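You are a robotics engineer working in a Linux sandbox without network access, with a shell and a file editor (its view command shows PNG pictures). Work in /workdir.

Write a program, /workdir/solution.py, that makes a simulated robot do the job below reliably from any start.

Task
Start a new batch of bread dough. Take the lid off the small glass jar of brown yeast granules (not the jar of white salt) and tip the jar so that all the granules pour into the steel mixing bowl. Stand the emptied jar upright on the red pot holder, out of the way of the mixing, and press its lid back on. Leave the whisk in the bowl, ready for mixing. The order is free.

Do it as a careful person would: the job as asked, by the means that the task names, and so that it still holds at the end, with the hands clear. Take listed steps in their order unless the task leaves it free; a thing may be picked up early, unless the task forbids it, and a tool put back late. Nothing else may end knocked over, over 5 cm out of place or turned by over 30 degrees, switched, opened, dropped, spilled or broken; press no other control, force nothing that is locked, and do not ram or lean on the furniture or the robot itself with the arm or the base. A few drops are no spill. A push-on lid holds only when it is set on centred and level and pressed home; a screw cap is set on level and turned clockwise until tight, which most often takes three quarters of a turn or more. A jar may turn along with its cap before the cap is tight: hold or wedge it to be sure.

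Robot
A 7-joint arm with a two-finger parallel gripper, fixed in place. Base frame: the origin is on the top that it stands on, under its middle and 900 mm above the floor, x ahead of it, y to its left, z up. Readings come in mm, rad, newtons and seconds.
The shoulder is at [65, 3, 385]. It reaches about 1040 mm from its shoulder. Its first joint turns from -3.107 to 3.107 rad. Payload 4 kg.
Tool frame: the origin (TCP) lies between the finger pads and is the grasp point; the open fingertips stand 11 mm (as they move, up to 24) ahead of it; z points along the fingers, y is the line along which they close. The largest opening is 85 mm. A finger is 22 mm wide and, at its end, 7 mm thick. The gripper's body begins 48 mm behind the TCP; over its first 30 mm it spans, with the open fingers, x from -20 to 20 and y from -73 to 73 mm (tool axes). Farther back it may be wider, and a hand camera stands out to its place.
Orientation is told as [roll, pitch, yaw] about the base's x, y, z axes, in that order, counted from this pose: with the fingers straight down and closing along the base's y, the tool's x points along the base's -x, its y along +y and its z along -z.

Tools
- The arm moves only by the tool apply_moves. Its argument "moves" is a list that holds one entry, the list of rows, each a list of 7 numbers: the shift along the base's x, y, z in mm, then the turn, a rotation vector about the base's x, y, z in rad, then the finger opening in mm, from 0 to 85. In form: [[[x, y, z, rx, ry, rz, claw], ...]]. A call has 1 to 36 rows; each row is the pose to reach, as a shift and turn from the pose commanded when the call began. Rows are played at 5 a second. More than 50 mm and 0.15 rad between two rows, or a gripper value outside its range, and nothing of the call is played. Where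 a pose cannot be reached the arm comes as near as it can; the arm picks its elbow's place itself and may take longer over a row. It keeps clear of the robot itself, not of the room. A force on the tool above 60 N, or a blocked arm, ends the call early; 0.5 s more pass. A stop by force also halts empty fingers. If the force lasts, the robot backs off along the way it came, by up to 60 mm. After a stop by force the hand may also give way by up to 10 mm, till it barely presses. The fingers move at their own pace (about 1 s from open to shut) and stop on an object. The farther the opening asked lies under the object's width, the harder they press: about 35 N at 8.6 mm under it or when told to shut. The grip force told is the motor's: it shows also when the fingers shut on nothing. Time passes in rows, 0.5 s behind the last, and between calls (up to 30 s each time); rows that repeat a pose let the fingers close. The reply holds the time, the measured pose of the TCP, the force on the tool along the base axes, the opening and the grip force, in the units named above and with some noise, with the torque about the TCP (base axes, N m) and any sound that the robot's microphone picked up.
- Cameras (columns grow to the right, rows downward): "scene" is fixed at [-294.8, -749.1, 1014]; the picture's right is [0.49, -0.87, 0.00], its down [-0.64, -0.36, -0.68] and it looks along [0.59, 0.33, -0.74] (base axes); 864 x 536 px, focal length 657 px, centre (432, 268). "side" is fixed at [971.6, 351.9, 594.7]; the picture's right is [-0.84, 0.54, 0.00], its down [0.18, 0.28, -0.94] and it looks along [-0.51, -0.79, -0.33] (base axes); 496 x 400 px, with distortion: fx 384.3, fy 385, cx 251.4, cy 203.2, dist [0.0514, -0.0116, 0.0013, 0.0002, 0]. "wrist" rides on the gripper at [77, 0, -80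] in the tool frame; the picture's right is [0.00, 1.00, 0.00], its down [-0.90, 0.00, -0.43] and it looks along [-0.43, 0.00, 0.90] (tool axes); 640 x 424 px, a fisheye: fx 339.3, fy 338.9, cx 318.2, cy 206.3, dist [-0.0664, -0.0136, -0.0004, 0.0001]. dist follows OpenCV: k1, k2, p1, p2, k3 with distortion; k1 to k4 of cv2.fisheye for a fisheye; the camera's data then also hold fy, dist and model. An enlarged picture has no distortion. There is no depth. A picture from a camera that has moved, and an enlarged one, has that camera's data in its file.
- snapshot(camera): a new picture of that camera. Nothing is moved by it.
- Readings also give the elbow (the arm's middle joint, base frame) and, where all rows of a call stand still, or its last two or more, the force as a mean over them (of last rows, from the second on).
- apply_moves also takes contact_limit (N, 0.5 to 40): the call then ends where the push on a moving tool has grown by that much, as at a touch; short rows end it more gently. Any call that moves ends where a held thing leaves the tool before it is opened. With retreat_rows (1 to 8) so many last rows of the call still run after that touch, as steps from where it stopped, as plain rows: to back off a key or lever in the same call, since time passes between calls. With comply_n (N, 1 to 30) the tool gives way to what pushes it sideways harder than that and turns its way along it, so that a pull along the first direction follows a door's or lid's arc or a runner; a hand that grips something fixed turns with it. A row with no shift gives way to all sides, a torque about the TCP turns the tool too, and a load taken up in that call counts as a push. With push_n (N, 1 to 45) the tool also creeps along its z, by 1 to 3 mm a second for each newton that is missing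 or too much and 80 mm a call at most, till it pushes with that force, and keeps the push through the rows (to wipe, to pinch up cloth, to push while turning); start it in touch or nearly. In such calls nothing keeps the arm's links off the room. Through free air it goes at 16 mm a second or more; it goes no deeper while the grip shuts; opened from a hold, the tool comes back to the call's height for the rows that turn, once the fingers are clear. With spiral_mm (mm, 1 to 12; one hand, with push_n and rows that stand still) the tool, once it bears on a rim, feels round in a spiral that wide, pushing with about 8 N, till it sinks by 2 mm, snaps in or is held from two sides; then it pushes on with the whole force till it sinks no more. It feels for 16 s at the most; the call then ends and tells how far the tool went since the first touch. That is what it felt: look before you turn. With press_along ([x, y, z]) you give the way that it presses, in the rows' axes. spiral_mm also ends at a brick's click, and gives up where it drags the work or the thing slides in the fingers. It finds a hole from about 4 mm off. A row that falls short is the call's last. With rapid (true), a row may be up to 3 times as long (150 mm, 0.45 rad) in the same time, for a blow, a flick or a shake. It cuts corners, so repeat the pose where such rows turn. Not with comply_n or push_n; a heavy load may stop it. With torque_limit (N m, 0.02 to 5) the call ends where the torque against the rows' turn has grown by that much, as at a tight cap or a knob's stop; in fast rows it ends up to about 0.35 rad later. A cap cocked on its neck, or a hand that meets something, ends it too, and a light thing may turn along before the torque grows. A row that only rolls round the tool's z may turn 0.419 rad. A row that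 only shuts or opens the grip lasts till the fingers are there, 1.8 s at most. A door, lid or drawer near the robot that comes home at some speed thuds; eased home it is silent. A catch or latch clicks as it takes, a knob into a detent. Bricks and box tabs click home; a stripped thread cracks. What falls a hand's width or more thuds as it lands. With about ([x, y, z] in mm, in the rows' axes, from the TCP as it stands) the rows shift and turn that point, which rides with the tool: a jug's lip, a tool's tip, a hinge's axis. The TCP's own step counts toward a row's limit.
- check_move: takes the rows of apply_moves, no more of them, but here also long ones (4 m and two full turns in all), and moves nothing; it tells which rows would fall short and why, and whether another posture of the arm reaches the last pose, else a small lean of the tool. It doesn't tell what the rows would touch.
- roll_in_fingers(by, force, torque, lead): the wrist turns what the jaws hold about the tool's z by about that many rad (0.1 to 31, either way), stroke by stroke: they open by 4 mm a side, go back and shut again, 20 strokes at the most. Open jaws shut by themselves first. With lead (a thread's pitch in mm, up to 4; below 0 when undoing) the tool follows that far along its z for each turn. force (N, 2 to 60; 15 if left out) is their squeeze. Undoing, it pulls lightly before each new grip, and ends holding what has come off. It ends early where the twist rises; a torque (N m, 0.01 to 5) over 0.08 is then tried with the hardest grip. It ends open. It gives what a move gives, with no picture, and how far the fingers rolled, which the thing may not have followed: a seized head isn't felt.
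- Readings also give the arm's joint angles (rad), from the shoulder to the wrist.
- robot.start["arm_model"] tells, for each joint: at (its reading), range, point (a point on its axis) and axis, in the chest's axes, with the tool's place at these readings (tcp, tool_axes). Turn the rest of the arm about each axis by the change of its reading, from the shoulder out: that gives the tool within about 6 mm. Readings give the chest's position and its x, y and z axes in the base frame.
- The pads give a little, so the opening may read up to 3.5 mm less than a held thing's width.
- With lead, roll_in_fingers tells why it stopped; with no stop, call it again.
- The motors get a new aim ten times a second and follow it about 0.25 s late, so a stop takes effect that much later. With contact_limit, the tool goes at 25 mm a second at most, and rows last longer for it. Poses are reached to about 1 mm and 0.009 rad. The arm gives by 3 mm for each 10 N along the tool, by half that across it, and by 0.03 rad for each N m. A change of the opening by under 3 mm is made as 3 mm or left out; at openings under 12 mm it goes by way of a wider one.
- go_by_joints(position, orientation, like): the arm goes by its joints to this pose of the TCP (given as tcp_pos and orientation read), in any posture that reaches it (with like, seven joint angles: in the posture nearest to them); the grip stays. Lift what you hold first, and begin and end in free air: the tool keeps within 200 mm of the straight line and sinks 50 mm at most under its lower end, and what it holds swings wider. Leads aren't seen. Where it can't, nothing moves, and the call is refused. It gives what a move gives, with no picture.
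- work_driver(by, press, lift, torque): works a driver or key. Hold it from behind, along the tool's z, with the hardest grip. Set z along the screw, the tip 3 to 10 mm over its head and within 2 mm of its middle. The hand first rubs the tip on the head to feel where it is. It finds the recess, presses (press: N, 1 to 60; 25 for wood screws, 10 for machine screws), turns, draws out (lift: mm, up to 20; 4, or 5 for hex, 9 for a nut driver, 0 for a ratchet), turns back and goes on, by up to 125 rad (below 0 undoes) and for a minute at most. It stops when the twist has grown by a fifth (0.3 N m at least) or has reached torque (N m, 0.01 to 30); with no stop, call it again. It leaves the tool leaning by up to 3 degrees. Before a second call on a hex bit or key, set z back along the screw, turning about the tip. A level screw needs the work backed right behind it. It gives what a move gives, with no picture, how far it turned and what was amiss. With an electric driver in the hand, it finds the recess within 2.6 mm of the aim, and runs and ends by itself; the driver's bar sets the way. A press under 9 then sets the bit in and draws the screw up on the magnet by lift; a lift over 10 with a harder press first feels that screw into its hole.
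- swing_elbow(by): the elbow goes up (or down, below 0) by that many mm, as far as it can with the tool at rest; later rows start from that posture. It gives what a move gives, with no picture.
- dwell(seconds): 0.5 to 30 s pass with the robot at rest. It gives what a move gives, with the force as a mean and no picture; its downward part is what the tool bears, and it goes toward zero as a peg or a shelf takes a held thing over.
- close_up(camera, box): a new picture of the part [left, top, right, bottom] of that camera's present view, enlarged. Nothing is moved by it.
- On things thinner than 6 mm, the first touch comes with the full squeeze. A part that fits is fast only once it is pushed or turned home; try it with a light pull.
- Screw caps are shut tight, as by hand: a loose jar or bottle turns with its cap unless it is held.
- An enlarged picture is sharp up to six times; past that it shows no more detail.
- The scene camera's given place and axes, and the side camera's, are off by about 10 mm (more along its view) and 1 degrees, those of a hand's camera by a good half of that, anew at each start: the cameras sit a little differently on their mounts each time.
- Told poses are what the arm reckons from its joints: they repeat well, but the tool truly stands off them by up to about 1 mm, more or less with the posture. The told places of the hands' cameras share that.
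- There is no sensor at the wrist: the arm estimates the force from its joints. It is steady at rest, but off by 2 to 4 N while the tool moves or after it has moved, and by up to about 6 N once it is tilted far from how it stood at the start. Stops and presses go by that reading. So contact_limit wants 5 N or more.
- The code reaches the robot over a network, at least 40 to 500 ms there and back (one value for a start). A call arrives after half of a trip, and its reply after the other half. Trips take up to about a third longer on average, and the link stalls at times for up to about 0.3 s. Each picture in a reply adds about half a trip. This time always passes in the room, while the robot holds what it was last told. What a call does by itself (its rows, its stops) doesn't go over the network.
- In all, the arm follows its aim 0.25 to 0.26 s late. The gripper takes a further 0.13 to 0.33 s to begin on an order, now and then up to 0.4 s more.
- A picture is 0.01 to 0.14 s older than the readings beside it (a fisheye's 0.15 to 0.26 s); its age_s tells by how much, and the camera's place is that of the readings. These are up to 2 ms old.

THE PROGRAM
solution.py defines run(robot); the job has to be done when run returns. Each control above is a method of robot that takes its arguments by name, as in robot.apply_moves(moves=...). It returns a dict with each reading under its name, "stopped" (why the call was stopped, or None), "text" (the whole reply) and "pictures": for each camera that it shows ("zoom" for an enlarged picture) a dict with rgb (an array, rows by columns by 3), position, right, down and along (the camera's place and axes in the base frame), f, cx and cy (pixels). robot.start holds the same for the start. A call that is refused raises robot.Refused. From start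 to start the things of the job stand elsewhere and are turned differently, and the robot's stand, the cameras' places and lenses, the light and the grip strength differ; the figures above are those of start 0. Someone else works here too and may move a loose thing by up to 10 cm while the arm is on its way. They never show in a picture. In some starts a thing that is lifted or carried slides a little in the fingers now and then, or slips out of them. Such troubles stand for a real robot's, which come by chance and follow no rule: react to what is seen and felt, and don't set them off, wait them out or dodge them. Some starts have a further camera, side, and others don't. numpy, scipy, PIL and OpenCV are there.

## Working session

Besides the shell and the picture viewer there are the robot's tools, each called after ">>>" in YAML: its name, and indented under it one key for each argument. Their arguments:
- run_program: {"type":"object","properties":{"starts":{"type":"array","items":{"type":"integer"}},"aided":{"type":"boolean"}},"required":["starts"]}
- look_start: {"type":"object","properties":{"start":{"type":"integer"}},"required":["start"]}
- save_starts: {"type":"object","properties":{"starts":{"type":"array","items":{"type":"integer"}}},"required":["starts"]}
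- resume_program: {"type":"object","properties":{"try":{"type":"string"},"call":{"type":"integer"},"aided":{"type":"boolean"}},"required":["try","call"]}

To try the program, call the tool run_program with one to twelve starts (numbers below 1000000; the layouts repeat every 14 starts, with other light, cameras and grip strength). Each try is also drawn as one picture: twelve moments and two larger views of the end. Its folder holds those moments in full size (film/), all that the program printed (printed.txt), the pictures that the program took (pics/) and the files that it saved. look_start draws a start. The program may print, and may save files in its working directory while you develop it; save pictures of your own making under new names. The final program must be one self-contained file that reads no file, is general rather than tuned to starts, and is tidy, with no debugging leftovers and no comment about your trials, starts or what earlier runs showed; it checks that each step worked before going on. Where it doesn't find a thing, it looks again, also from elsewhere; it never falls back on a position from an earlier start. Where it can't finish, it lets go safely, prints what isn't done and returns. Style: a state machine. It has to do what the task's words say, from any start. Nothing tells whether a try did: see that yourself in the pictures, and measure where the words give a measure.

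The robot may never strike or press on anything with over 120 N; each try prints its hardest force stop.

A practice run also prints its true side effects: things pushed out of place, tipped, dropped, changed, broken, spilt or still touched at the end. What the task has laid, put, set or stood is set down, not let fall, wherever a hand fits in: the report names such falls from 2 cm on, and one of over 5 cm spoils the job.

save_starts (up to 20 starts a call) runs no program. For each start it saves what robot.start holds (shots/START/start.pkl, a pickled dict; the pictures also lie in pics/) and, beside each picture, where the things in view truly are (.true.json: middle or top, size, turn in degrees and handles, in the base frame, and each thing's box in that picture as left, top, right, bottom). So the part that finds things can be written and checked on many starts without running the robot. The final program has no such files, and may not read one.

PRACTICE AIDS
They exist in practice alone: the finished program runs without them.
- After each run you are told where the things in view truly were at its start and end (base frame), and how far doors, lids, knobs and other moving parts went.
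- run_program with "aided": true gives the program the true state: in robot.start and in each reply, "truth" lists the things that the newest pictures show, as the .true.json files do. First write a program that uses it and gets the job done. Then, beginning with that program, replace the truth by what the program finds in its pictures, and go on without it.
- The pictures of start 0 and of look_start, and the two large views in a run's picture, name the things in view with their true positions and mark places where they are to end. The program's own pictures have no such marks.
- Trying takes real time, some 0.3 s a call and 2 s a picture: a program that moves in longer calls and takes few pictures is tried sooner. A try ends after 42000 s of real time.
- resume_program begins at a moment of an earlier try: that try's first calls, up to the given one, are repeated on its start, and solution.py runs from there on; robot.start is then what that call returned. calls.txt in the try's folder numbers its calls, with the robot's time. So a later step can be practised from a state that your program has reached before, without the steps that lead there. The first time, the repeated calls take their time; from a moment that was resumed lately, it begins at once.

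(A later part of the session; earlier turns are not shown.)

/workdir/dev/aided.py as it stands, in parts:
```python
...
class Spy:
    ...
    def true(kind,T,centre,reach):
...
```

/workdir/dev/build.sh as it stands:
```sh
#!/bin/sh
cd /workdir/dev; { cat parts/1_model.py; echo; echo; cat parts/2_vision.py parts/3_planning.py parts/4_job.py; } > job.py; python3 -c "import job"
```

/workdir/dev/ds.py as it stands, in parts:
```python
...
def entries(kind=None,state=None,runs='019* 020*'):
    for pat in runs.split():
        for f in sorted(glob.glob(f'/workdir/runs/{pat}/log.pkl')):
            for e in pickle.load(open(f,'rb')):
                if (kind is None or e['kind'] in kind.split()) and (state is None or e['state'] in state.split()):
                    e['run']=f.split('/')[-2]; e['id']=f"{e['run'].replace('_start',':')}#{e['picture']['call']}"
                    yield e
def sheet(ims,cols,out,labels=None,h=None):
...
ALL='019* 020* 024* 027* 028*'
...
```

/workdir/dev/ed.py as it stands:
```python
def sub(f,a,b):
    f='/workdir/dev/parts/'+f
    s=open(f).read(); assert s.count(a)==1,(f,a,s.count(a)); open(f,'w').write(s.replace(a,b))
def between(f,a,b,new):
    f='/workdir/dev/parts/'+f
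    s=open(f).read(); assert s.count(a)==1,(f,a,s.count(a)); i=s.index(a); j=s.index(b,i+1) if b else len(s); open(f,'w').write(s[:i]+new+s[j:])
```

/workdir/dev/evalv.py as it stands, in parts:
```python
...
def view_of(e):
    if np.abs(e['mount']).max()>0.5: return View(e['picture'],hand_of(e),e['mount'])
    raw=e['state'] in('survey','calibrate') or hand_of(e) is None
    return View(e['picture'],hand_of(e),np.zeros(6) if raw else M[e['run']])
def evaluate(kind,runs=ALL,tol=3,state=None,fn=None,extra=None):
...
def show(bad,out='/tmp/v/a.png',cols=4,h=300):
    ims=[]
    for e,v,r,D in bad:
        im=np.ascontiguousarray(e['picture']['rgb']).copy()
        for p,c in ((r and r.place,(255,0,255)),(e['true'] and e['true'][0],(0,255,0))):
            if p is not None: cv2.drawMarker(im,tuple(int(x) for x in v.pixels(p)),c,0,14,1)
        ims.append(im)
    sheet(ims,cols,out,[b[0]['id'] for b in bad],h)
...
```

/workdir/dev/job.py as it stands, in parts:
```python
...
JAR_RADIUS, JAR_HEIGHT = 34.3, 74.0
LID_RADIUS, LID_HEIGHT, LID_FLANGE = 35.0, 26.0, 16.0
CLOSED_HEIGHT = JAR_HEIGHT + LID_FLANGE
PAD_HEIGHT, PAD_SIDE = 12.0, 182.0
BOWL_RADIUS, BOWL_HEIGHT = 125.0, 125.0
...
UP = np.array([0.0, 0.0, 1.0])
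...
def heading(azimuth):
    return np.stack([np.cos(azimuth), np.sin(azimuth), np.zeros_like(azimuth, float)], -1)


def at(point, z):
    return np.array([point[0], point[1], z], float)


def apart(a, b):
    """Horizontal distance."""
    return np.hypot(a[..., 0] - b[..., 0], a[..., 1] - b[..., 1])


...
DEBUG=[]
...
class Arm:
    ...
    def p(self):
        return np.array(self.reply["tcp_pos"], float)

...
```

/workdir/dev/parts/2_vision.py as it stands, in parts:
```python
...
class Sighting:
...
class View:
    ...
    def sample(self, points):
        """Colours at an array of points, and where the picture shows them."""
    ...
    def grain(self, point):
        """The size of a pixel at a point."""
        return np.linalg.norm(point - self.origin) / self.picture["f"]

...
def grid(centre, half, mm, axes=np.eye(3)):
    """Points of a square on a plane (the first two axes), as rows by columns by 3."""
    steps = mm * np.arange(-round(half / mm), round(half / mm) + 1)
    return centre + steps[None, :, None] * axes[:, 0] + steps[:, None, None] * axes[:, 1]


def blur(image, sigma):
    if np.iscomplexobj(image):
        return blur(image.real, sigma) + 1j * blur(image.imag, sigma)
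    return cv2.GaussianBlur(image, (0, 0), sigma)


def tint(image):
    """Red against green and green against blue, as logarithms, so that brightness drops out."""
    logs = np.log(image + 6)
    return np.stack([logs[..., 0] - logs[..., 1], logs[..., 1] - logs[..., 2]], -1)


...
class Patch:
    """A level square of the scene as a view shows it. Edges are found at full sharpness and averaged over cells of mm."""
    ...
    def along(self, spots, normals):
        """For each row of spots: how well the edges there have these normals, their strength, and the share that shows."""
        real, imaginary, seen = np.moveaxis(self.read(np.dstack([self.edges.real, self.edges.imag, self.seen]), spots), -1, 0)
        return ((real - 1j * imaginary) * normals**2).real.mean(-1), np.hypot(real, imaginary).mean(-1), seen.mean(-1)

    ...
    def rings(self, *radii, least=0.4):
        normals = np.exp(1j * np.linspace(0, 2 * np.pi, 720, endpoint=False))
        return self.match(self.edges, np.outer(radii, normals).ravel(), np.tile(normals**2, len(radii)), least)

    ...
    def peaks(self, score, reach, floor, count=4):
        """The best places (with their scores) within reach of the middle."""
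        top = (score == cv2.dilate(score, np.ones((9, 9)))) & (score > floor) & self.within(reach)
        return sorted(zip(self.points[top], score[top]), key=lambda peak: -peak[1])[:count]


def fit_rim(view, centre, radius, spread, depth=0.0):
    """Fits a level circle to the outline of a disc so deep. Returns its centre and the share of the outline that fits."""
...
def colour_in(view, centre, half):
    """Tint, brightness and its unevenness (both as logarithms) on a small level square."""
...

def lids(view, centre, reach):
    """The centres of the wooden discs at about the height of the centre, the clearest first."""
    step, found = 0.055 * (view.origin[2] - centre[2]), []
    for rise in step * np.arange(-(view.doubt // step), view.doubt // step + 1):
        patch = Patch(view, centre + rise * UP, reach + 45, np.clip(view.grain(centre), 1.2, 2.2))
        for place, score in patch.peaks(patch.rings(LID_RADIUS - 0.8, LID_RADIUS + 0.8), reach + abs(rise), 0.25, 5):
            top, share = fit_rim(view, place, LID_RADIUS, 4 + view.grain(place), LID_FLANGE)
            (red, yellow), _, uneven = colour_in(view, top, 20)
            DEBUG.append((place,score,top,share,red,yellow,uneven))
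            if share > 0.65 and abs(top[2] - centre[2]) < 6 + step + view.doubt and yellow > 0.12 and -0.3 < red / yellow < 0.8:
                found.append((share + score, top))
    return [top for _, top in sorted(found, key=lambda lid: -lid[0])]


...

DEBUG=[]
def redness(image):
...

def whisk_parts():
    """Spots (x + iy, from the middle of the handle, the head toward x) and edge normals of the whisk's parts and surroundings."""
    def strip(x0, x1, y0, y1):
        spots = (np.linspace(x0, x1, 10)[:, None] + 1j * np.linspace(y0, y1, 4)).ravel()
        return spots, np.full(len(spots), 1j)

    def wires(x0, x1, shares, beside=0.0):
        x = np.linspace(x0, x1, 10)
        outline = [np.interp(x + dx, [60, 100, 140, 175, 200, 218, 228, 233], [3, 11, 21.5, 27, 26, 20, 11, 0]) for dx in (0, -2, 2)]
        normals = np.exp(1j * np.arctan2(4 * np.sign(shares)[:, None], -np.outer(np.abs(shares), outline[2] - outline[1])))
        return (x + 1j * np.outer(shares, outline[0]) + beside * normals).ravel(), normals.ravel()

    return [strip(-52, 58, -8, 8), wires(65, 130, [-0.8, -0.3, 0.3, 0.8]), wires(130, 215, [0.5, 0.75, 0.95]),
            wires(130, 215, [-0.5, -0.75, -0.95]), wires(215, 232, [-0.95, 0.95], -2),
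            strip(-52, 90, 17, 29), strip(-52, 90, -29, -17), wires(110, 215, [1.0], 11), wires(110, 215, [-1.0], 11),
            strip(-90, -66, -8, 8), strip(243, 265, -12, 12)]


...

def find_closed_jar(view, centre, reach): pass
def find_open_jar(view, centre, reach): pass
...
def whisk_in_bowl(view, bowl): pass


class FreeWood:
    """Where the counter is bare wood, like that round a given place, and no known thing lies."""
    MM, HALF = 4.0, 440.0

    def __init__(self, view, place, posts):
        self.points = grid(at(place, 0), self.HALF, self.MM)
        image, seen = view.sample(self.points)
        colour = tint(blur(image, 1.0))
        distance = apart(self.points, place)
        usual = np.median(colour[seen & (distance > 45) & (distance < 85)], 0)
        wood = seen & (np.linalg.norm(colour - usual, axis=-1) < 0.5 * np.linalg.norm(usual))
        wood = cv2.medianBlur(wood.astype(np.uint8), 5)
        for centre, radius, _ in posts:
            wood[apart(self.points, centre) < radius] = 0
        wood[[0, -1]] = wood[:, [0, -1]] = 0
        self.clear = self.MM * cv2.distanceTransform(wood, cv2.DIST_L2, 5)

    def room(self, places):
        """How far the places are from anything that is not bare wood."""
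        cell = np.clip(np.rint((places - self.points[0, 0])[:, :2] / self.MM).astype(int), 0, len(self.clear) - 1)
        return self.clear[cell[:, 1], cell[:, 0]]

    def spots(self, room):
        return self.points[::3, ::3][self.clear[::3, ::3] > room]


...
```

View /tmp/v/a.png

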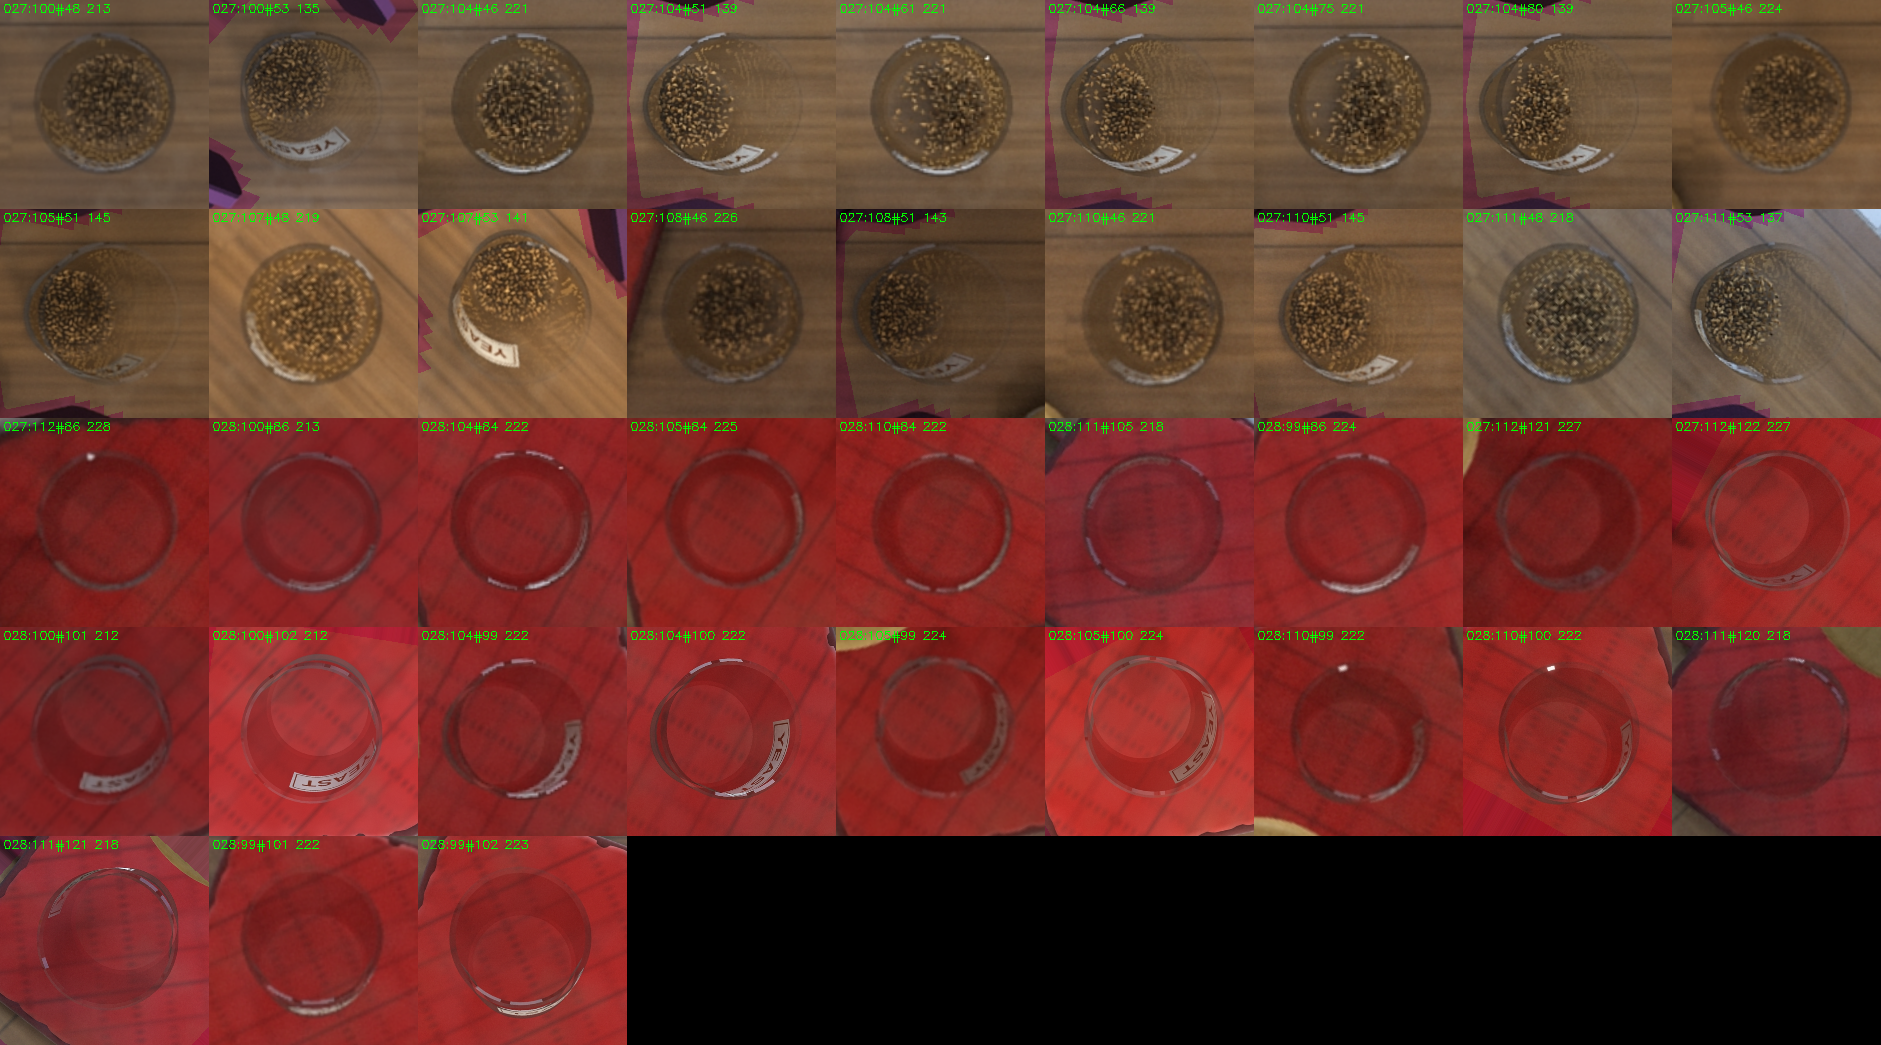

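```bash
cd /workdir/dev && python3 -c "
from evalv import *
ims=[];L=[]
def crop(v,p,half=75):
    d=(p-v.origin); d/=np.linalg.norm(d); x=np.cross(d,UP); x/=np.linalg.norm(x); y=np.cross(d,x)
    im,seen=v.sample(grid(p,half,0.75,np.c_[x,y,d])); im[~seen]*=[1,0.6,1]; return im
for e in list(entries('find_closed_jar','calibrate','027* 028*')):
    v=view_of(e); p,a=e['true']; ims.append(crop(v,at(p,45)));L.append(e['id']+' %d'%np.degrees(np.arctan2(apart(v.origin,p),v.origin[2]-p[2])))
    if len(ims)>=18: break
for e in list(entries('find_closed_jar','survey','020* 027*')):
    v=view_of(e); T=e['picture']['truth']; k=[k for k in T if 'salt' in k]
    if k: p=np.array(T[k[0]]['centre'],float); ims.append(crop(v,p));L.append(e['id']+k[0])
    if len(ims)>=27: break
for e in list(entries('find_bowl','pour','020* 027*'))[::2]:
    v=view_of(e); T=e['picture']['truth']; k=[k for k in T if 'salt' in k]
    if k: p=np.array(T[k[0]]['centre'],float); ims.append(crop(v,p));L.append(e['id']+k[0])
    if len(ims)>=36: break
print(T.keys(),T[k[0]])
sheet(ims,9,'/tmp/v/a.png',L)
"
```

```text
Traceback (most recent call last):
  File "<string>", line 18, in <module>
    print(T.keys(),T[k[0]])
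                     ~^^^
IndexError: list index out of range
```

View /tmp/v/a.png

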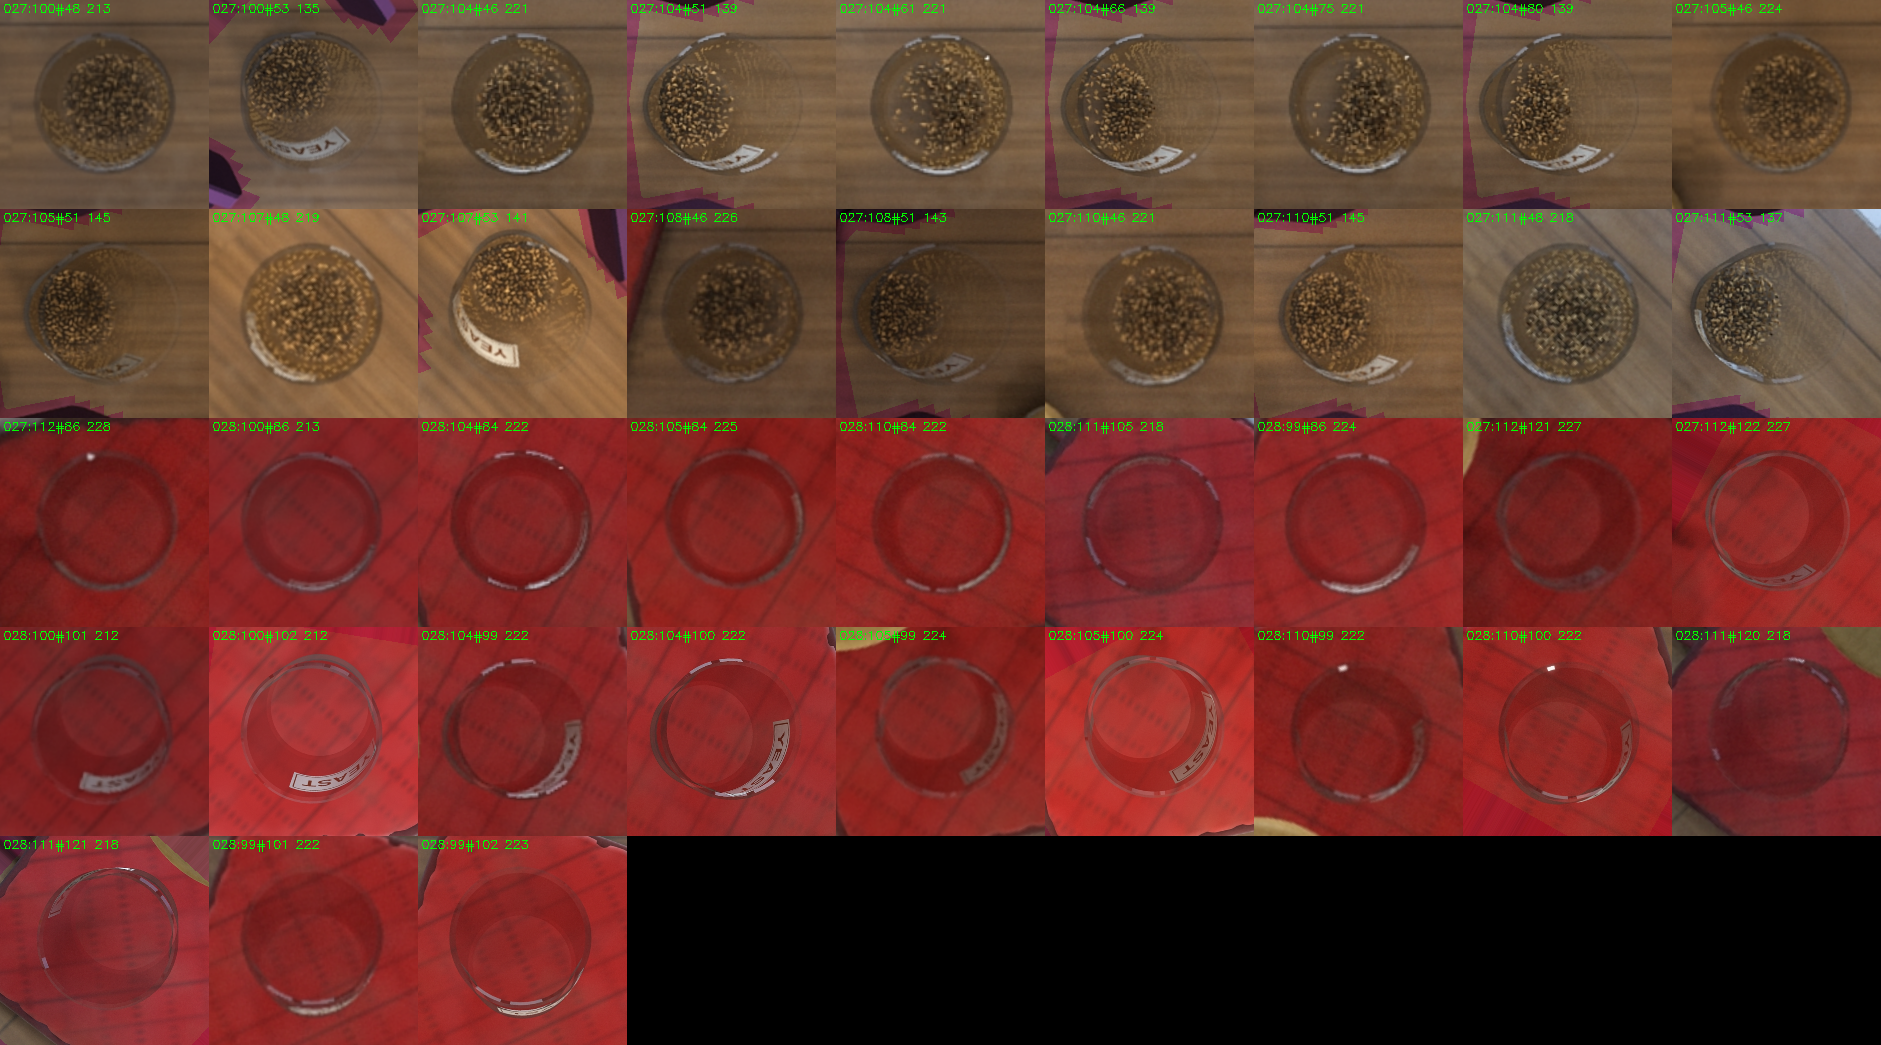

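```bash
cd /workdir/dev && python3 -c "
from evalv import *
e=next(entries('find_closed_jar','survey','028*'))
for k,t in e['picture']['truth'].items(): print(k,t['centre'],t.get('size'))
import json,glob
for f in sorted(glob.glob('/workdir/shots/*/pics/*scene.true.json'))[:14]:
    T=json.load(open(f)); T=T if isinstance(T,list) else T.get('things',T)
    print(f.split('/')[3],[(t['name'],t['centre']) for t in T if 'jar' in t['name']])
"
```

```text
dried yeast jar [700.0, 0.0, 37.0] [70.0, 70.0, 74.0]
steel mixing bowl [992.0, 42.0, 63.0] [260.0, 256.0, 125.0]
pot holder [293.0, -5.0, 6.0] [182.0, 201.0, 12.0]
whisk [745.0, -230.0, 27.0] [289.0, 56.0, 53.0]
lid [700.0, 0.0, 77.0] [70.0, 70.0, 25.0]
0 [('dried yeast jar', [424.0, -495.0, 37.0])]
1 [('dried yeast jar', [700.0, 0.0, 37.0])]
10 [('dried yeast jar', [700.0, -50.0, 37.0])]
11 [('dried yeast jar', [650.0, 0.0, 37.0])]
12 [('dried yeast jar', [700.0, -50.0, 37.0])]
13 [('dried yeast jar', [424.0, 354.0, 37.0])]
2 [('dried yeast jar', [700.0, 0.0, 37.0])]
3 [('dried yeast jar', [650.0, 0.0, 37.0])]
4 [('dried yeast jar', [700.0, 0.0, 37.0])]
5 [('dried yeast jar', [750.0, 0.0, 37.0])]
6 [('dried yeast jar', [750.0, 0.0, 37.0])]
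7 [('dried yeast jar', [750.0, 0.0, 37.0])]
8 [('dried yeast jar', [600.0, 0.0, 37.0])]
9 [('dried yeast jar', [424.0, 424.0, 37.0])]
```

```bash
cd /workdir/dev && cat > salt.py <<'EOF'
from evalv import *
ims=[];L=[]
def crop(v,p,half=75):
    d=(p-v.origin); d/=np.linalg.norm(d); x=np.cross(d,UP); x/=np.linalg.norm(x); y=np.cross(d,x)
    im,seen=v.sample(grid(p,half,0.75,np.c_[x,y,d])); im[~seen]*=[1,0.6,1]; return im
for e in list(entries('find_closed_jar','calibrate','027* 028*')):
    v=view_of(e); p,a=e['true']; ims.append(crop(v,at(p,45)));L.append(e['id']+' %d'%np.degrees(np.arctan2(apart(v.origin,p),v.origin[2]-p[2])))
    if len(ims)>=18: break
for e in list(entries('find_closed_jar','survey','020*')):
    v=view_of(e); job.DEBUG.clear(); t0=time.time(); ls=lids(v,e['centre'],e['reach'])
    print(e['id'],e['true'][0],*ls,f'{time.time()-t0:.1f}')
    for p in ls:
        if apart(p,e['true'][0])>50 and not any(l==e['id'] for l in L): ims.append(crop(v,at(p,45))); L.append(e['id'])
sheet(ims,9,'/tmp/v/a.png',L)
EOF
python3 salt.py
```

```text
020:100#4 [700.   0.  90.] [698.3   8.9  89.3] [698.3   8.9  89.3] [698.3   8.9  89.3] [1071.9 -480.6   83.1] [1074.2 -484.1   79.6] [1090.8 -508.1   57.7] 1.6
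020:101#4 [650.   0.  90.] [653.4   5.1  85. ] [653.4   5.1  85. ] [653.4   5.1  85.1] [1025.6 -491.7   86.1] [1039.  -513.    65.5] [1039.2 -513.5   65.1] 1.5
020:103#4 [750.   0.  90.] [750.2  -9.4  89.9] [750.2  -9.4  89.8] [750.2  -9.4  89.8] [1114.4 -490.8   97.6] 1.3
020:104#4 [750.   0.  90.] [753.8  -6.6  74.3] [753.8  -6.6  74.3] [1143.3 -516.6   64.3] [753.8  -6.6  74.3] 1.6
020:105#4 [750.   0.  90.] [746.8  -3.2  77.8] [746.8  -3.2  77.9] [746.8  -3.2  77.8] 1.5
020:106#4 [600.   0.  90.] [594.9   0.   83. ] [594.9   0.   83. ] [ 970.1 -488.    80.9] [595.    0.   83.1] [ 973.5 -494.4   74.7] [ 975.3 -497.9   71.3] [1009.3 -559.5  113.5] 1.6
020:107#4 [424. 424.  90.] [415.2 426.   74.6] [415.2 426.   74.6] [1047.7  336.3   65.2] [415.2 426.   74.6] [1047.6  336.4   65.3] [1035.7  339.7   75.6] 1.6
020:108#4 [700. -50.  90.] [707.7 -40.2  72.9] [707.7 -40.2  72.9] [707.7 -40.2  72.9] [1076.1 -523.4   77.7] [1062.4 -503.6   97. ] 1.5
020:110#4 [700. -50.  90.] [694.5 -43.6  78.9] [694.5 -43.6  79. ] [1078.6 -554.7   59.3] [694.5 -43.6  78.9] [1057.2 -525.2   88.2] [1078.5 -554.5   59.5] [1059.4 -527.6   84.2] [1070.8 -542.5   66.4] 1.5
020:111#4 [424. 354.  90.] [1053.1  271.2   63.1] [423.  360.3  76. ] [423.  360.3  76.1] [1053.   271.3   63.3] [1029.8  280.4   84.1] [423.2 360.6  76.9] 1.4
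020:98#4 [ 424. -495.   90.] [ 423.5 -492.    90.3] [ 423.5 -492.    90.3] [ 423.5 -492.    90.4] [  338.9 -1096.6    87.8] [  336.3 -1106.8    79.3] [  340.3 -1093.8    88.1] 1.7
020:99#4 [700.   0.  90.] [697.8  -1.8  73.1] [697.8  -1.8  73.1] [1081.4 -512.1   56.9] [697.8  -1.8  73.1] [1050.3 -465.    99.7] [1048.3 -460.4  101.1] 1.5
```

View /tmp/v/a.png

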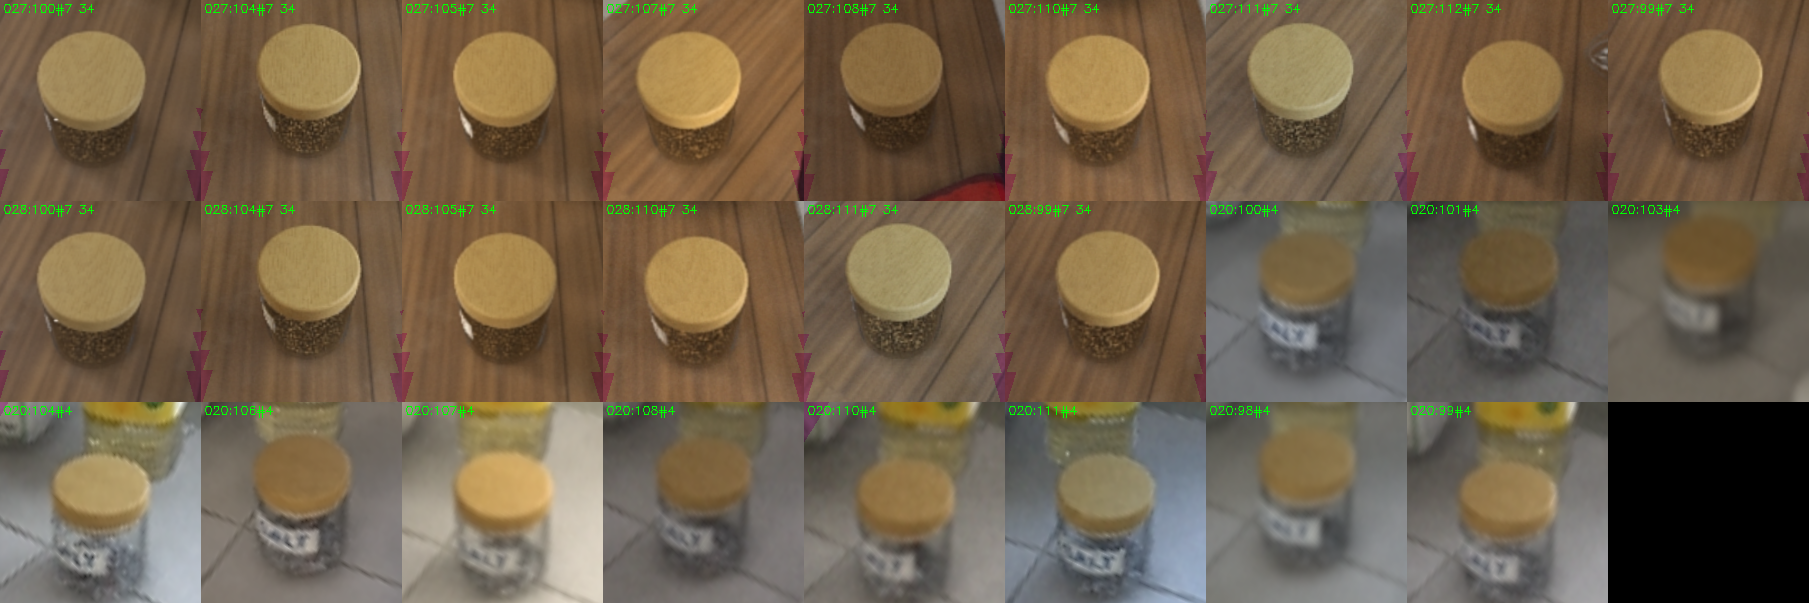

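```bash
cd /workdir/dev && python3 -c "
from evalv import *
ims=[];L=[]
for e in list(entries('whisk_in_bowl whisk_lies_at',None,ALL))[-24:]:
    v=view_of(e); T=e['picture']['truth']; p=at(T['steel mixing bowl']['centre'],140)
    im,seen=v.sample(grid(p,230,1.5)); im[~seen]*=[1,0.6,1]
    ims.append(im);L.append(e['id']+' %d'%(v.origin[2]-p[2]))
    w=T['whisk']; print(e['id'],np.array(w['centre'])-at(p,0),np.array(w['handles'][0])-at(p,0),apart(np.array(w['handles'][0]),p).round(),w['size'])
sheet(ims,6,'/tmp/v/a.png',L)
"
```

```text
020:110#172 [-38. -45.  93.] [ -63. -108.  138.] 125.0 [289.0, 56.0, 53.0]
020:111#134 [ 35. -43.  96.] [ 81. -95. 138.] 125.0 [289.0, 56.0, 53.0]
020:98#114 [-35. -40.  98.] [-92. -82. 137.] 123.0 [289.0, 56.0, 53.0]
020:99#132 [ 29. -28. 105.] [ 68. -94. 132.] 116.0 [289.0, 56.0, 53.0]
024:100#178 [-244. -271.   27.] [-164. -270.   14.] 316.0 [289.0, 56.0, 53.0]
024:102#182 [ 35. -13. 106.] [108. -37. 131.] 114.0 [289.0, 56.0, 53.0]
024:109#183 [34. 40. 98.] [ 80.  94. 138.] 123.0 [289.0, 56.0, 53.0]
024:110#129 [-158. -331.   27.] [-142. -253.   14.] 290.0 [289.0, 56.0, 53.0]
024:111#137 [ 38. -39.  95.] [ 93. -81. 137.] 123.0 [289.0, 56.0, 53.0]
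024:98#212 [-59. -19.  98.] [-126.  -26.  142.] 129.0 [289.0, 56.0, 53.0]
027:100#151 [ 25. -30. 106.] [ 65. -95. 132.] 115.0 [289.0, 56.0, 53.0]
027:104#185 [-12. -54.  96.] [ -19. -123.  138.] 124.0 [289.0, 56.0, 53.0]
027:107#151 [ 25. -49.  96.] [  63. -107.  138.] 124.0 [289.0, 56.0, 53.0]
027:108#159 [ 31.  23. 105.] [ 81.  81. 132.] 115.0 [289.0, 56.0, 53.0]
027:110#149 [ -4.  37. 106.] [-17. 113. 132.] 114.0 [289.0, 56.0, 53.0]
027:111#163 [ 11. -57. 109.] [ 76. -96. 135.] 122.0 [289.0, 56.0, 53.0]
027:112#204 [-50. -29.  93.] [-107.  -64.  139.] 125.0 [289.0, 56.0, 53.0]
027:99#170 [ 29. -28. 105.] [ 68. -93. 132.] 115.0 [289.0, 56.0, 53.0]
028:100#149 [ 23. -29. 106.] [ 64. -94. 132.] 114.0 [289.0, 56.0, 53.0]
028:104#178 [-15.  52.  98.] [-37. 119. 138.] 125.0 [289.0, 56.0, 53.0]
028:105#182 [-24.  48.  98.] [-59. 109. 138.] 124.0 [289.0, 56.0, 53.0]
028:110#149 [  5.  40. 103.] [ -9. 114. 132.] 114.0 [289.0, 56.0, 53.0]
028:111#168 [ 31. -46.  96.] [ 79. -96. 138.] 124.0 [289.0, 56.0, 53.0]
028:99#153 [ 28. -25. 105.] [ 69. -90. 132.] 113.0 [289.0, 56.0, 53.0]
```

View /tmp/v/a.png

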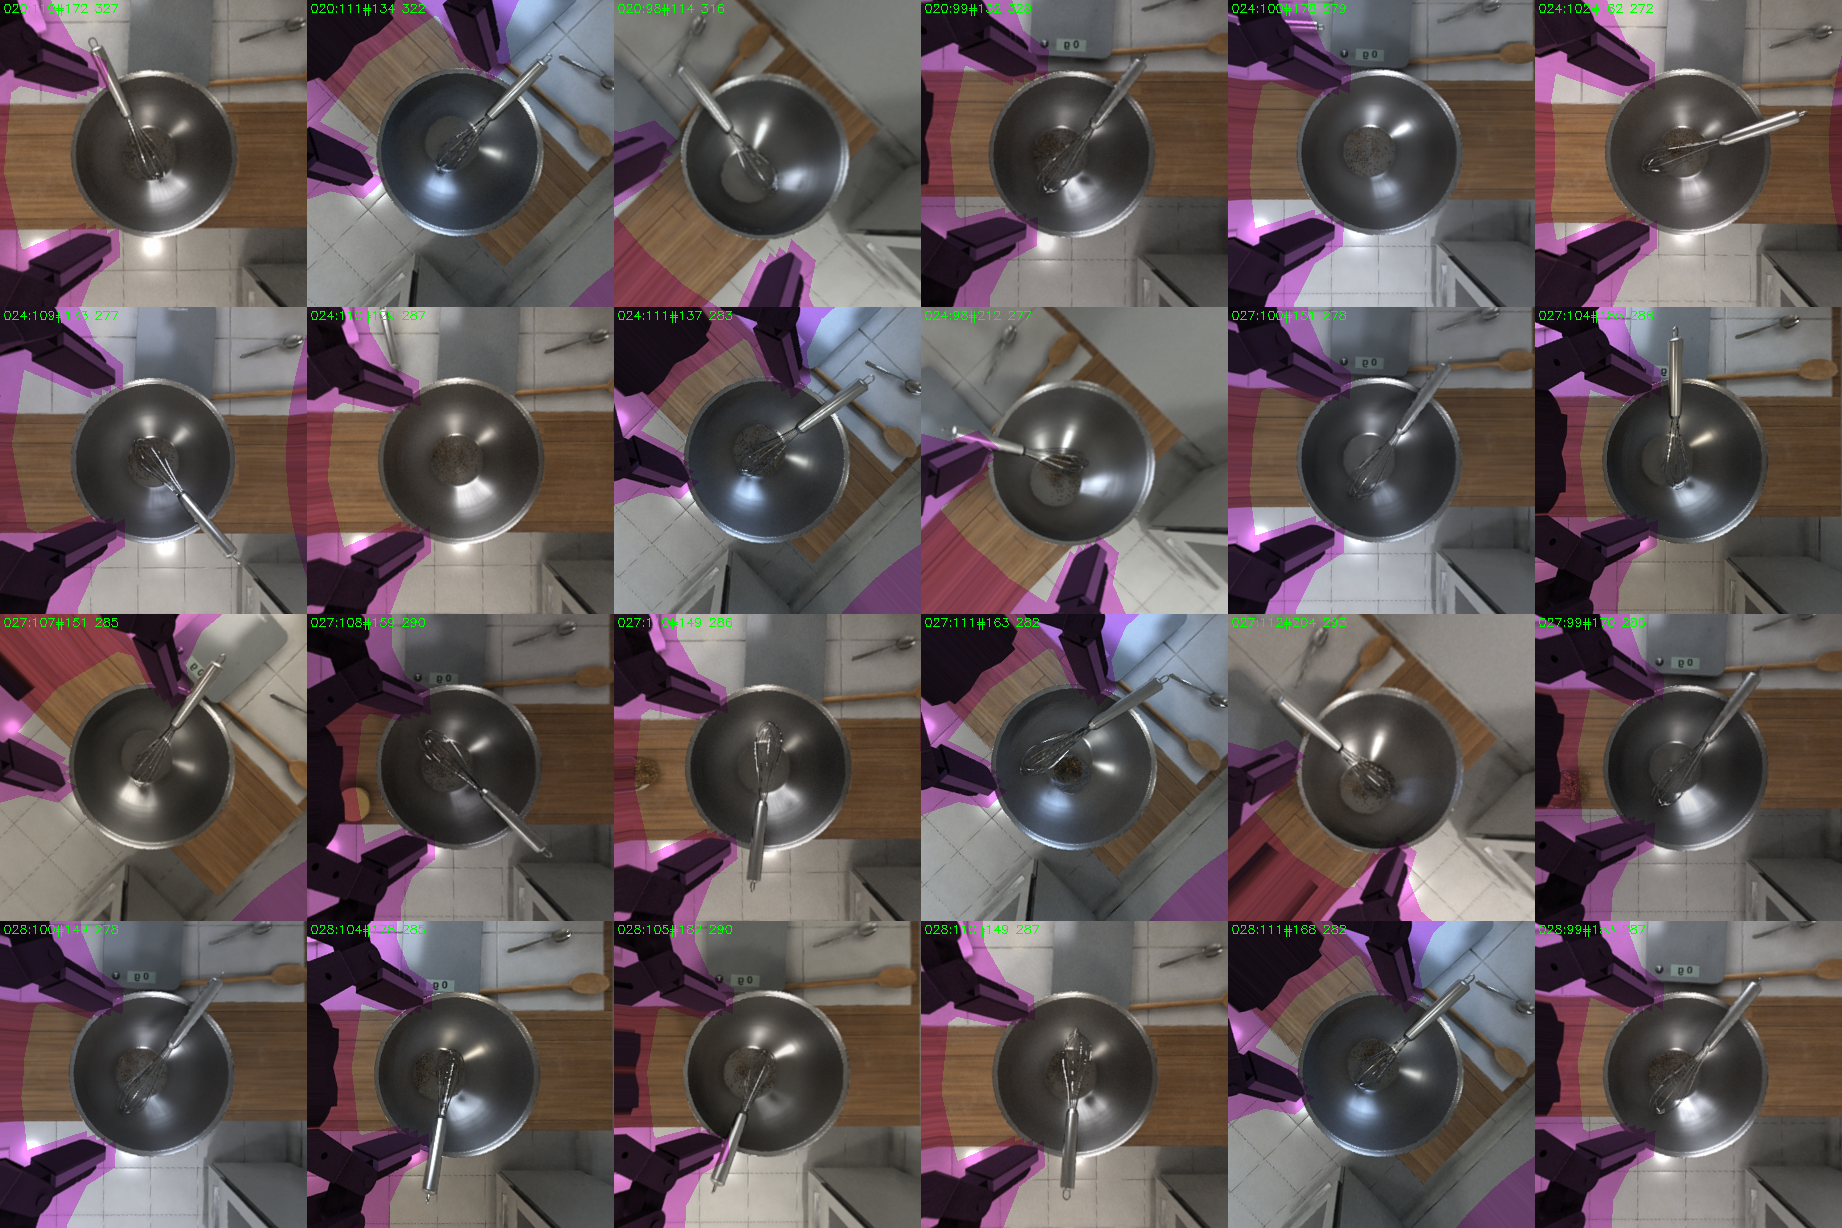

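```bash
cd /workdir/dev && cat > /tmp/e1.py <<'EOF'
from ed import *
between('2_vision.py','def lids(','DEBUG=[]','''def outline_step(view, centre):
    """How much the colour just inside a lid-sized circle differs from that just outside. Glass makes little difference."""
    ring = heading(np.linspace(0, 2 * np.pi, 60))[:, None]
    image, seen = view.sample(centre + ring * np.array([24, 26, 28, 41, 43, 45])[:, None])
    logs = np.log(image[seen.all(1)] + 6)
    return np.median(np.linalg.norm(logs[:, :3].mean(1) - logs[:, 3:].mean(1), axis=-1)) if len(logs) else 0.0


def lids(view, centre, reach):
    """The centres of the plain wooden discs at about the height of the centre, the clearest first."""
    step, found = 0.055 * (view.origin[2] - centre[2]), []
    for rise in step * np.arange(-(view.doubt // step), view.doubt // step + 1):
        patch = Patch(view, centre + rise * UP, reach + 45, np.clip(view.grain(centre), 1.2, 2.2))
        for place, score in patch.peaks(patch.rings(LID_RADIUS - 0.8, LID_RADIUS + 0.8), reach + abs(rise), 0.25, 5):
            top, share = fit_rim(view, place, LID_RADIUS, 4 + view.grain(place), LID_FLANGE)
            (red, yellow), _, uneven = colour_in(view, top, 20)
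            DEBUG.append((score,top,share,red,yellow,uneven,outline_step(view, top)))
            wooden = yellow > 0.12 and -0.3 < red / yellow < 0.8 and uneven < 0.2 and outline_step(view, top) > 0.25
            if wooden and share > 0.5 and abs(top[2] - centre[2]) < 6 + step + view.doubt:
                found.append((share + score, top))
    return [top for _, top in sorted(found, key=lambda lid: -lid[0])]


def find_lid(view, centre, reach):
    return next((Sighting(top) for top in lids(view, centre, reach)), None)


def find_closed_jar(view, centre, reach):
    """A lid at a jar's height. Where the view shows the jar's side, what is in it must be brown."""
    for top in lids(view, centre, reach):
        toward = at(view.origin - top, 0)
        slanting = np.linalg.norm(toward) > 0.4 * (view.origin[2] - top[2])
        side = top - (CLOSED_HEIGHT - 14) * UP + 18 * toward / np.linalg.norm(toward)
        DEBUG.append((colour_in(view, side, 8)[0].sum()/colour_in(view, top, 20)[0].sum(),top,slanting))
        if not slanting or colour_in(view, side, 8)[0].sum() > 0.55 * colour_in(view, top, 20)[0].sum():
            return Sighting(top)
    return None


def find_open_jar(view, centre, reach):
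    """The faint rings of a glass's rim and foot, one above the other."""
    mm = np.clip(view.grain(centre), 0.5, 2.0)
    rim, foot = (Patch(view, centre - drop * UP, reach + 45, mm) for drop in (0, JAR_HEIGHT - 5))
    score = 0.6 * rim.rings(JAR_RADIUS - 3, JAR_RADIUS, JAR_RADIUS + 0.4) + 0.4 * foot.rings(JAR_RADIUS - 3, JAR_RADIUS)
    for place, s in rim.peaks(score, reach, 0.05):
        DEBUG.append((s,place,outline_step(view, place),colour_in(view, place, 18)[2]))
    for place, _ in rim.peaks(score, reach, 0.12):
        if outline_step(view, place) < 0.4:
            return Sighting(place)
    return None


def granules_left(view, rim):
    """Tan specks on the floor of a jar that stands on red."""
    floor = grid(rim - (JAR_HEIGHT - 7) * UP, JAR_RADIUS, 0.25)
    image, inside = view.sample(floor)[0], apart(floor, rim) < JAR_RADIUS - 3
    red, yellow = np.moveaxis(tint(blur(image, 1.5)), -1, 0)
    usual = colour_in(view, at(rim, PAD_HEIGHT), 60)[0]
    DEBUG.append((np.sum(inside & (red < 0.6 * usual[0]) & (yellow > usual[1] + 0.15)) * 0.25**2,usual))
    return np.sum(inside & (red < 0.6 * usual[0]) & (yellow > usual[1] + 0.15)) * 0.25**2 > 2.0


''')
between('2_vision.py','def find_closed_jar(view, centre, reach): pass','class FreeWood','''def whisk_in_bowl(view, rim):
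    """Whether a handle lies across the bowl's rim, with streaks both inside and outside."""
    patch = Patch(view, rim + 12 * UP, 200, 1.5, streaks)
    place, skew = (np.radians(a).reshape(-1, 1) for a in np.meshgrid(np.arange(0, 360, 1.5), np.arange(-36, 37, 4)))
    spin, crossing = np.exp(1j * (place + skew)), complex(*rim[:2]) + BOWL_RADIUS * np.exp(1j * place)
    fits = [patch.along(crossing + spots * spin, normals * spin)[0] for spots, normals in (strip(-50, -10, -8, 8), strip(10, 40, -8, 8))]
    DEBUG.append((np.min(fits, 0).max(),))
    return np.min(fits, 0).max() > 0.3


''')
sub('2_vision.py','''    def strip(x0, x1, y0, y1):
        spots = (np.linspace(x0, x1, 10)[:, None] + 1j * np.linspace(y0, y1, 4)).ravel()
        return spots, np.full(len(spots), 1j)

''','')
sub('2_vision.py','def whisk_parts():','''def strip(x0, x1, y0, y1):
    """Spots (x + iy) that fill a box, and the normals of streaks along x."""
    spots = (np.linspace(x0, x1, 10)[:, None] + 1j * np.linspace(y0, y1, 4)).ravel()
    return spots, np.full(len(spots), 1j)


def whisk_parts():''')
EOF
PYTHONPATH=. python3 /tmp/e1.py; sh build.sh; cat > ev2.py <<'EOF'
from evalv import *
bad=evaluate('find_open_jar',tol=3)
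bad+=evaluate('find_closed_jar',tol=3)
show(bad[:16])
A=collections.defaultdict(list)
for e in entries('whisk_in_bowl whisk_lies_at find_bowl','check_whisk pick_whisk',ALL):
    v=view_of(e); T=e['picture']['truth']; job.DEBUG.clear(); whisk_in_bowl(v,at(T['steel mixing bowl']['centre'],125)); A[T['whisk']['centre'][2]>50].append(job.DEBUG[0][0])
for k,a in A.items(): print('whisk in bowl',k,np.round(np.percentile(a,[0,5,50,95,100])*100))
a=[]
for e in entries('granules_left',None,ALL):
    job.DEBUG.clear(); granules_left(view_of(e),*e['args']); a.append(job.DEBUG[0][0])
print('granules',np.array(a),job.DEBUG)
EOF
python3 ev2.py
```

```text
('check_jar', 130.0, 200) n 22 miss 0 xy [1.4 2.3 2.6] z [1. 1. 2.] az [0. 0. 0.] t 0.4 score [43.6 50.2 58.1]
('check_jar', 130.0, 250) n 2 miss 0 xy [1.5 1.8 1.8] z [1.  1.5 2. ] az [0. 0. 0.] t 0.3 score [53.4 54.4 58.2]
('grip_jar', 130.0, 150) n 27 miss 0 xy [ 2.2  4.1 21.2] z [0. 0. 2.] az [0. 0. 0.] t 0.5 score [13.3 31.  36.4]
('grip_jar', 130.0, 200) n 52 miss 7 xy [  9.2  64.1 125.3] z [ -4.   0. 902.] az [0. 0. 0.] t 0.3 score [16.5 20.2 39.4]
('grip_jar', 130.0, 250) n 3 miss 0 xy [  2.1 105.5 131.3] z [0. 0. 0.] az [0. 0. 0.] t 0.3 score [34.2 35.3 39.4]
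('open_jar', 40.0, 250) n 1 miss 0 xy [58.6 58.6 58.6] z [-99. -99. -99.] az [0. 0. 0.] t 0.1 score [14.9 14.9 14.9]
('set_lid', 130.0, 200) n 22 miss 0 xy [1.4 2.1 3.3] z [1. 1. 2.] az [0. 0. 0.] t 0.3 score [40.  46.3 53.3]
('set_lid', 130.0, 250) n 2 miss 0 xy [1.8 2.  2. ] z [1.  1.5 2. ] az [0. 0. 0.] t 0.3 score [55.  55.4 56.8]
('set_lid', 8.0, 200) n 22 miss 0 xy [1.5 2.5 2.8] z [1. 1. 2.] az [0. 0. 0.] t 0.0 score [49.6 51.1 55.2]
('set_lid', 8.0, 250) n 2 miss 0 xy [1.7 2.  2.1] z [1.  1.5 2. ] az [0. 0. 0.] t 0.0 score [59.7 59.9 60.7]
  BAD 019:4#37 grip_jar [697.5  -5.   74. ] [688.   0.  74.] [ 45.2 687.5   1.9  74.   41.8  19.2]
  BAD 020:100#37 grip_jar [696.2  -1.3  74. ] [688.  -1.  74.] [ 43.9 687.5  -1.9  74.   43.   21. ]
  BAD 020:100#50 grip_jar [745.8 -39.9  74. ] [753. -50.  72.] [ 29.7 745.8 -39.9  74.   30.6  34. ]
  BAD 020:100#52 grip_jar [ 698.  -149.4   74. ] [753. -50.  72.] [  20.7  698.  -149.4   74.     9.8    2.8]
  BAD 020:100#65 grip_jar [ 698.4 -149.2   74. ] [775. -50.  72.] [  22.5  698.4 -149.2   74.    10.2    2.9]
  BAD 020:100#67 grip_jar [ 706.2 -150.1   74. ] [775. -50.  72.] [  19.2  706.2 -150.1   74.    10.5    3. ]
  BAD 020:105#37 grip_jar [750.7   1.3  74. ] [747.   1.  74.] [ 41.9 750.7   1.3  74.   40.   22.1]
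  BAD 020:106#87 set_lid [436.   58.3  86. ] [436.  55.  85.] [ 60.5 436.   58.3  86.   37.6   7.5]
  BAD 020:110#37 grip_jar None [685. -49.  74.] [ 39.6 685.7 -47.4  74.   42.1  21.5]
  BAD 020:111#30 open_jar [403.3 321.6  74. ] [356. 287. 173.] [ 14.9 403.3 321.6  74.   11.7   4.6]
  BAD 020:111#58 grip_jar None [ -52.  826. -828.] [ 18.4 352.6 247.8  74.   95.   28.8]
  BAD 020:111#62 grip_jar [-77.8 766.8  74. ] [ -52.  826. -828.] [ 25.  -77.8 766.8  74.   17.1  57.4]
  BAD 020:111#73 grip_jar [-39.1 810.6  74. ] [ -52.  826. -828.] [ 20.  -39.1 810.6  74.    3.2  13.7]
  BAD 020:111#84 grip_jar [  4.8 854.4  74. ] [ -52.  826. -828.] [ 20.2   4.8 854.4  74.    3.5   1.9]
('calibrate', 130.0, 200) n 52 miss 0 xy [ 5.7  9.9 15.6] z [-19.8  -4.8   1.5] az [0. 0. 0.] t 0.9 score [33.1 34.6 43.3]
('inspect_jar', 130.0, 250) n 2 miss 0 xy [0.6 1.1 1.2] z [-2.3 -1.2  0. ] az [0. 0. 0.] t 0.2 score [ 0.   7.5 37.5]
('open_jar', 130.0, 100) n 5 miss 0 xy [1.3 1.5 1.5] z [-0.3 -0.2  0.2] az [0. 0. 0.] t 0.2 score [69.6 70.  70.7]
('open_jar', 130.0, 150) n 19 miss 0 xy [1.4 2.5 3.2] z [-0.9  0.3  1.2] az [0. 0. 0.] t 0.2 score [61.6 62.8 66.6]
('open_jar', 130.0, 200) n 37 miss 0 xy [1.1 2.2 2.5] z [-2.2 -0.7  0.4] az [0. 0. 0.] t 0.2 score [67.7 74.  76.3]
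('survey', 750.0, 500) n 36 miss 0 xy [ 7.5  9.2 12.9] z [-17.3 -12.6   2.6] az [0. 0. 0.] t 1.8 score [87.5 92.1 93.9]
  BAD 024:102#71 open_jar [701.9  -2.6  91.2] [700.   0.  90.] [ 64.3 701.9  -2.6  91.2 100.   22.5  48.4   9.7  44.7]
whisk in bowl False [ 3.  3.  5. 14. 18.]
whisk in bowl True [ 9. 19. 53. 75. 83.]
granules [0. 0. 0. 0. 0. 0. 0. 0. 0. 0. 0. 0. 0. 0. 0. 0. 0. 0. 0. 0. 0. 0. 0. 0.] [(np.float64(0.0), array([1.2, 0. ], dtype=float32))]
```

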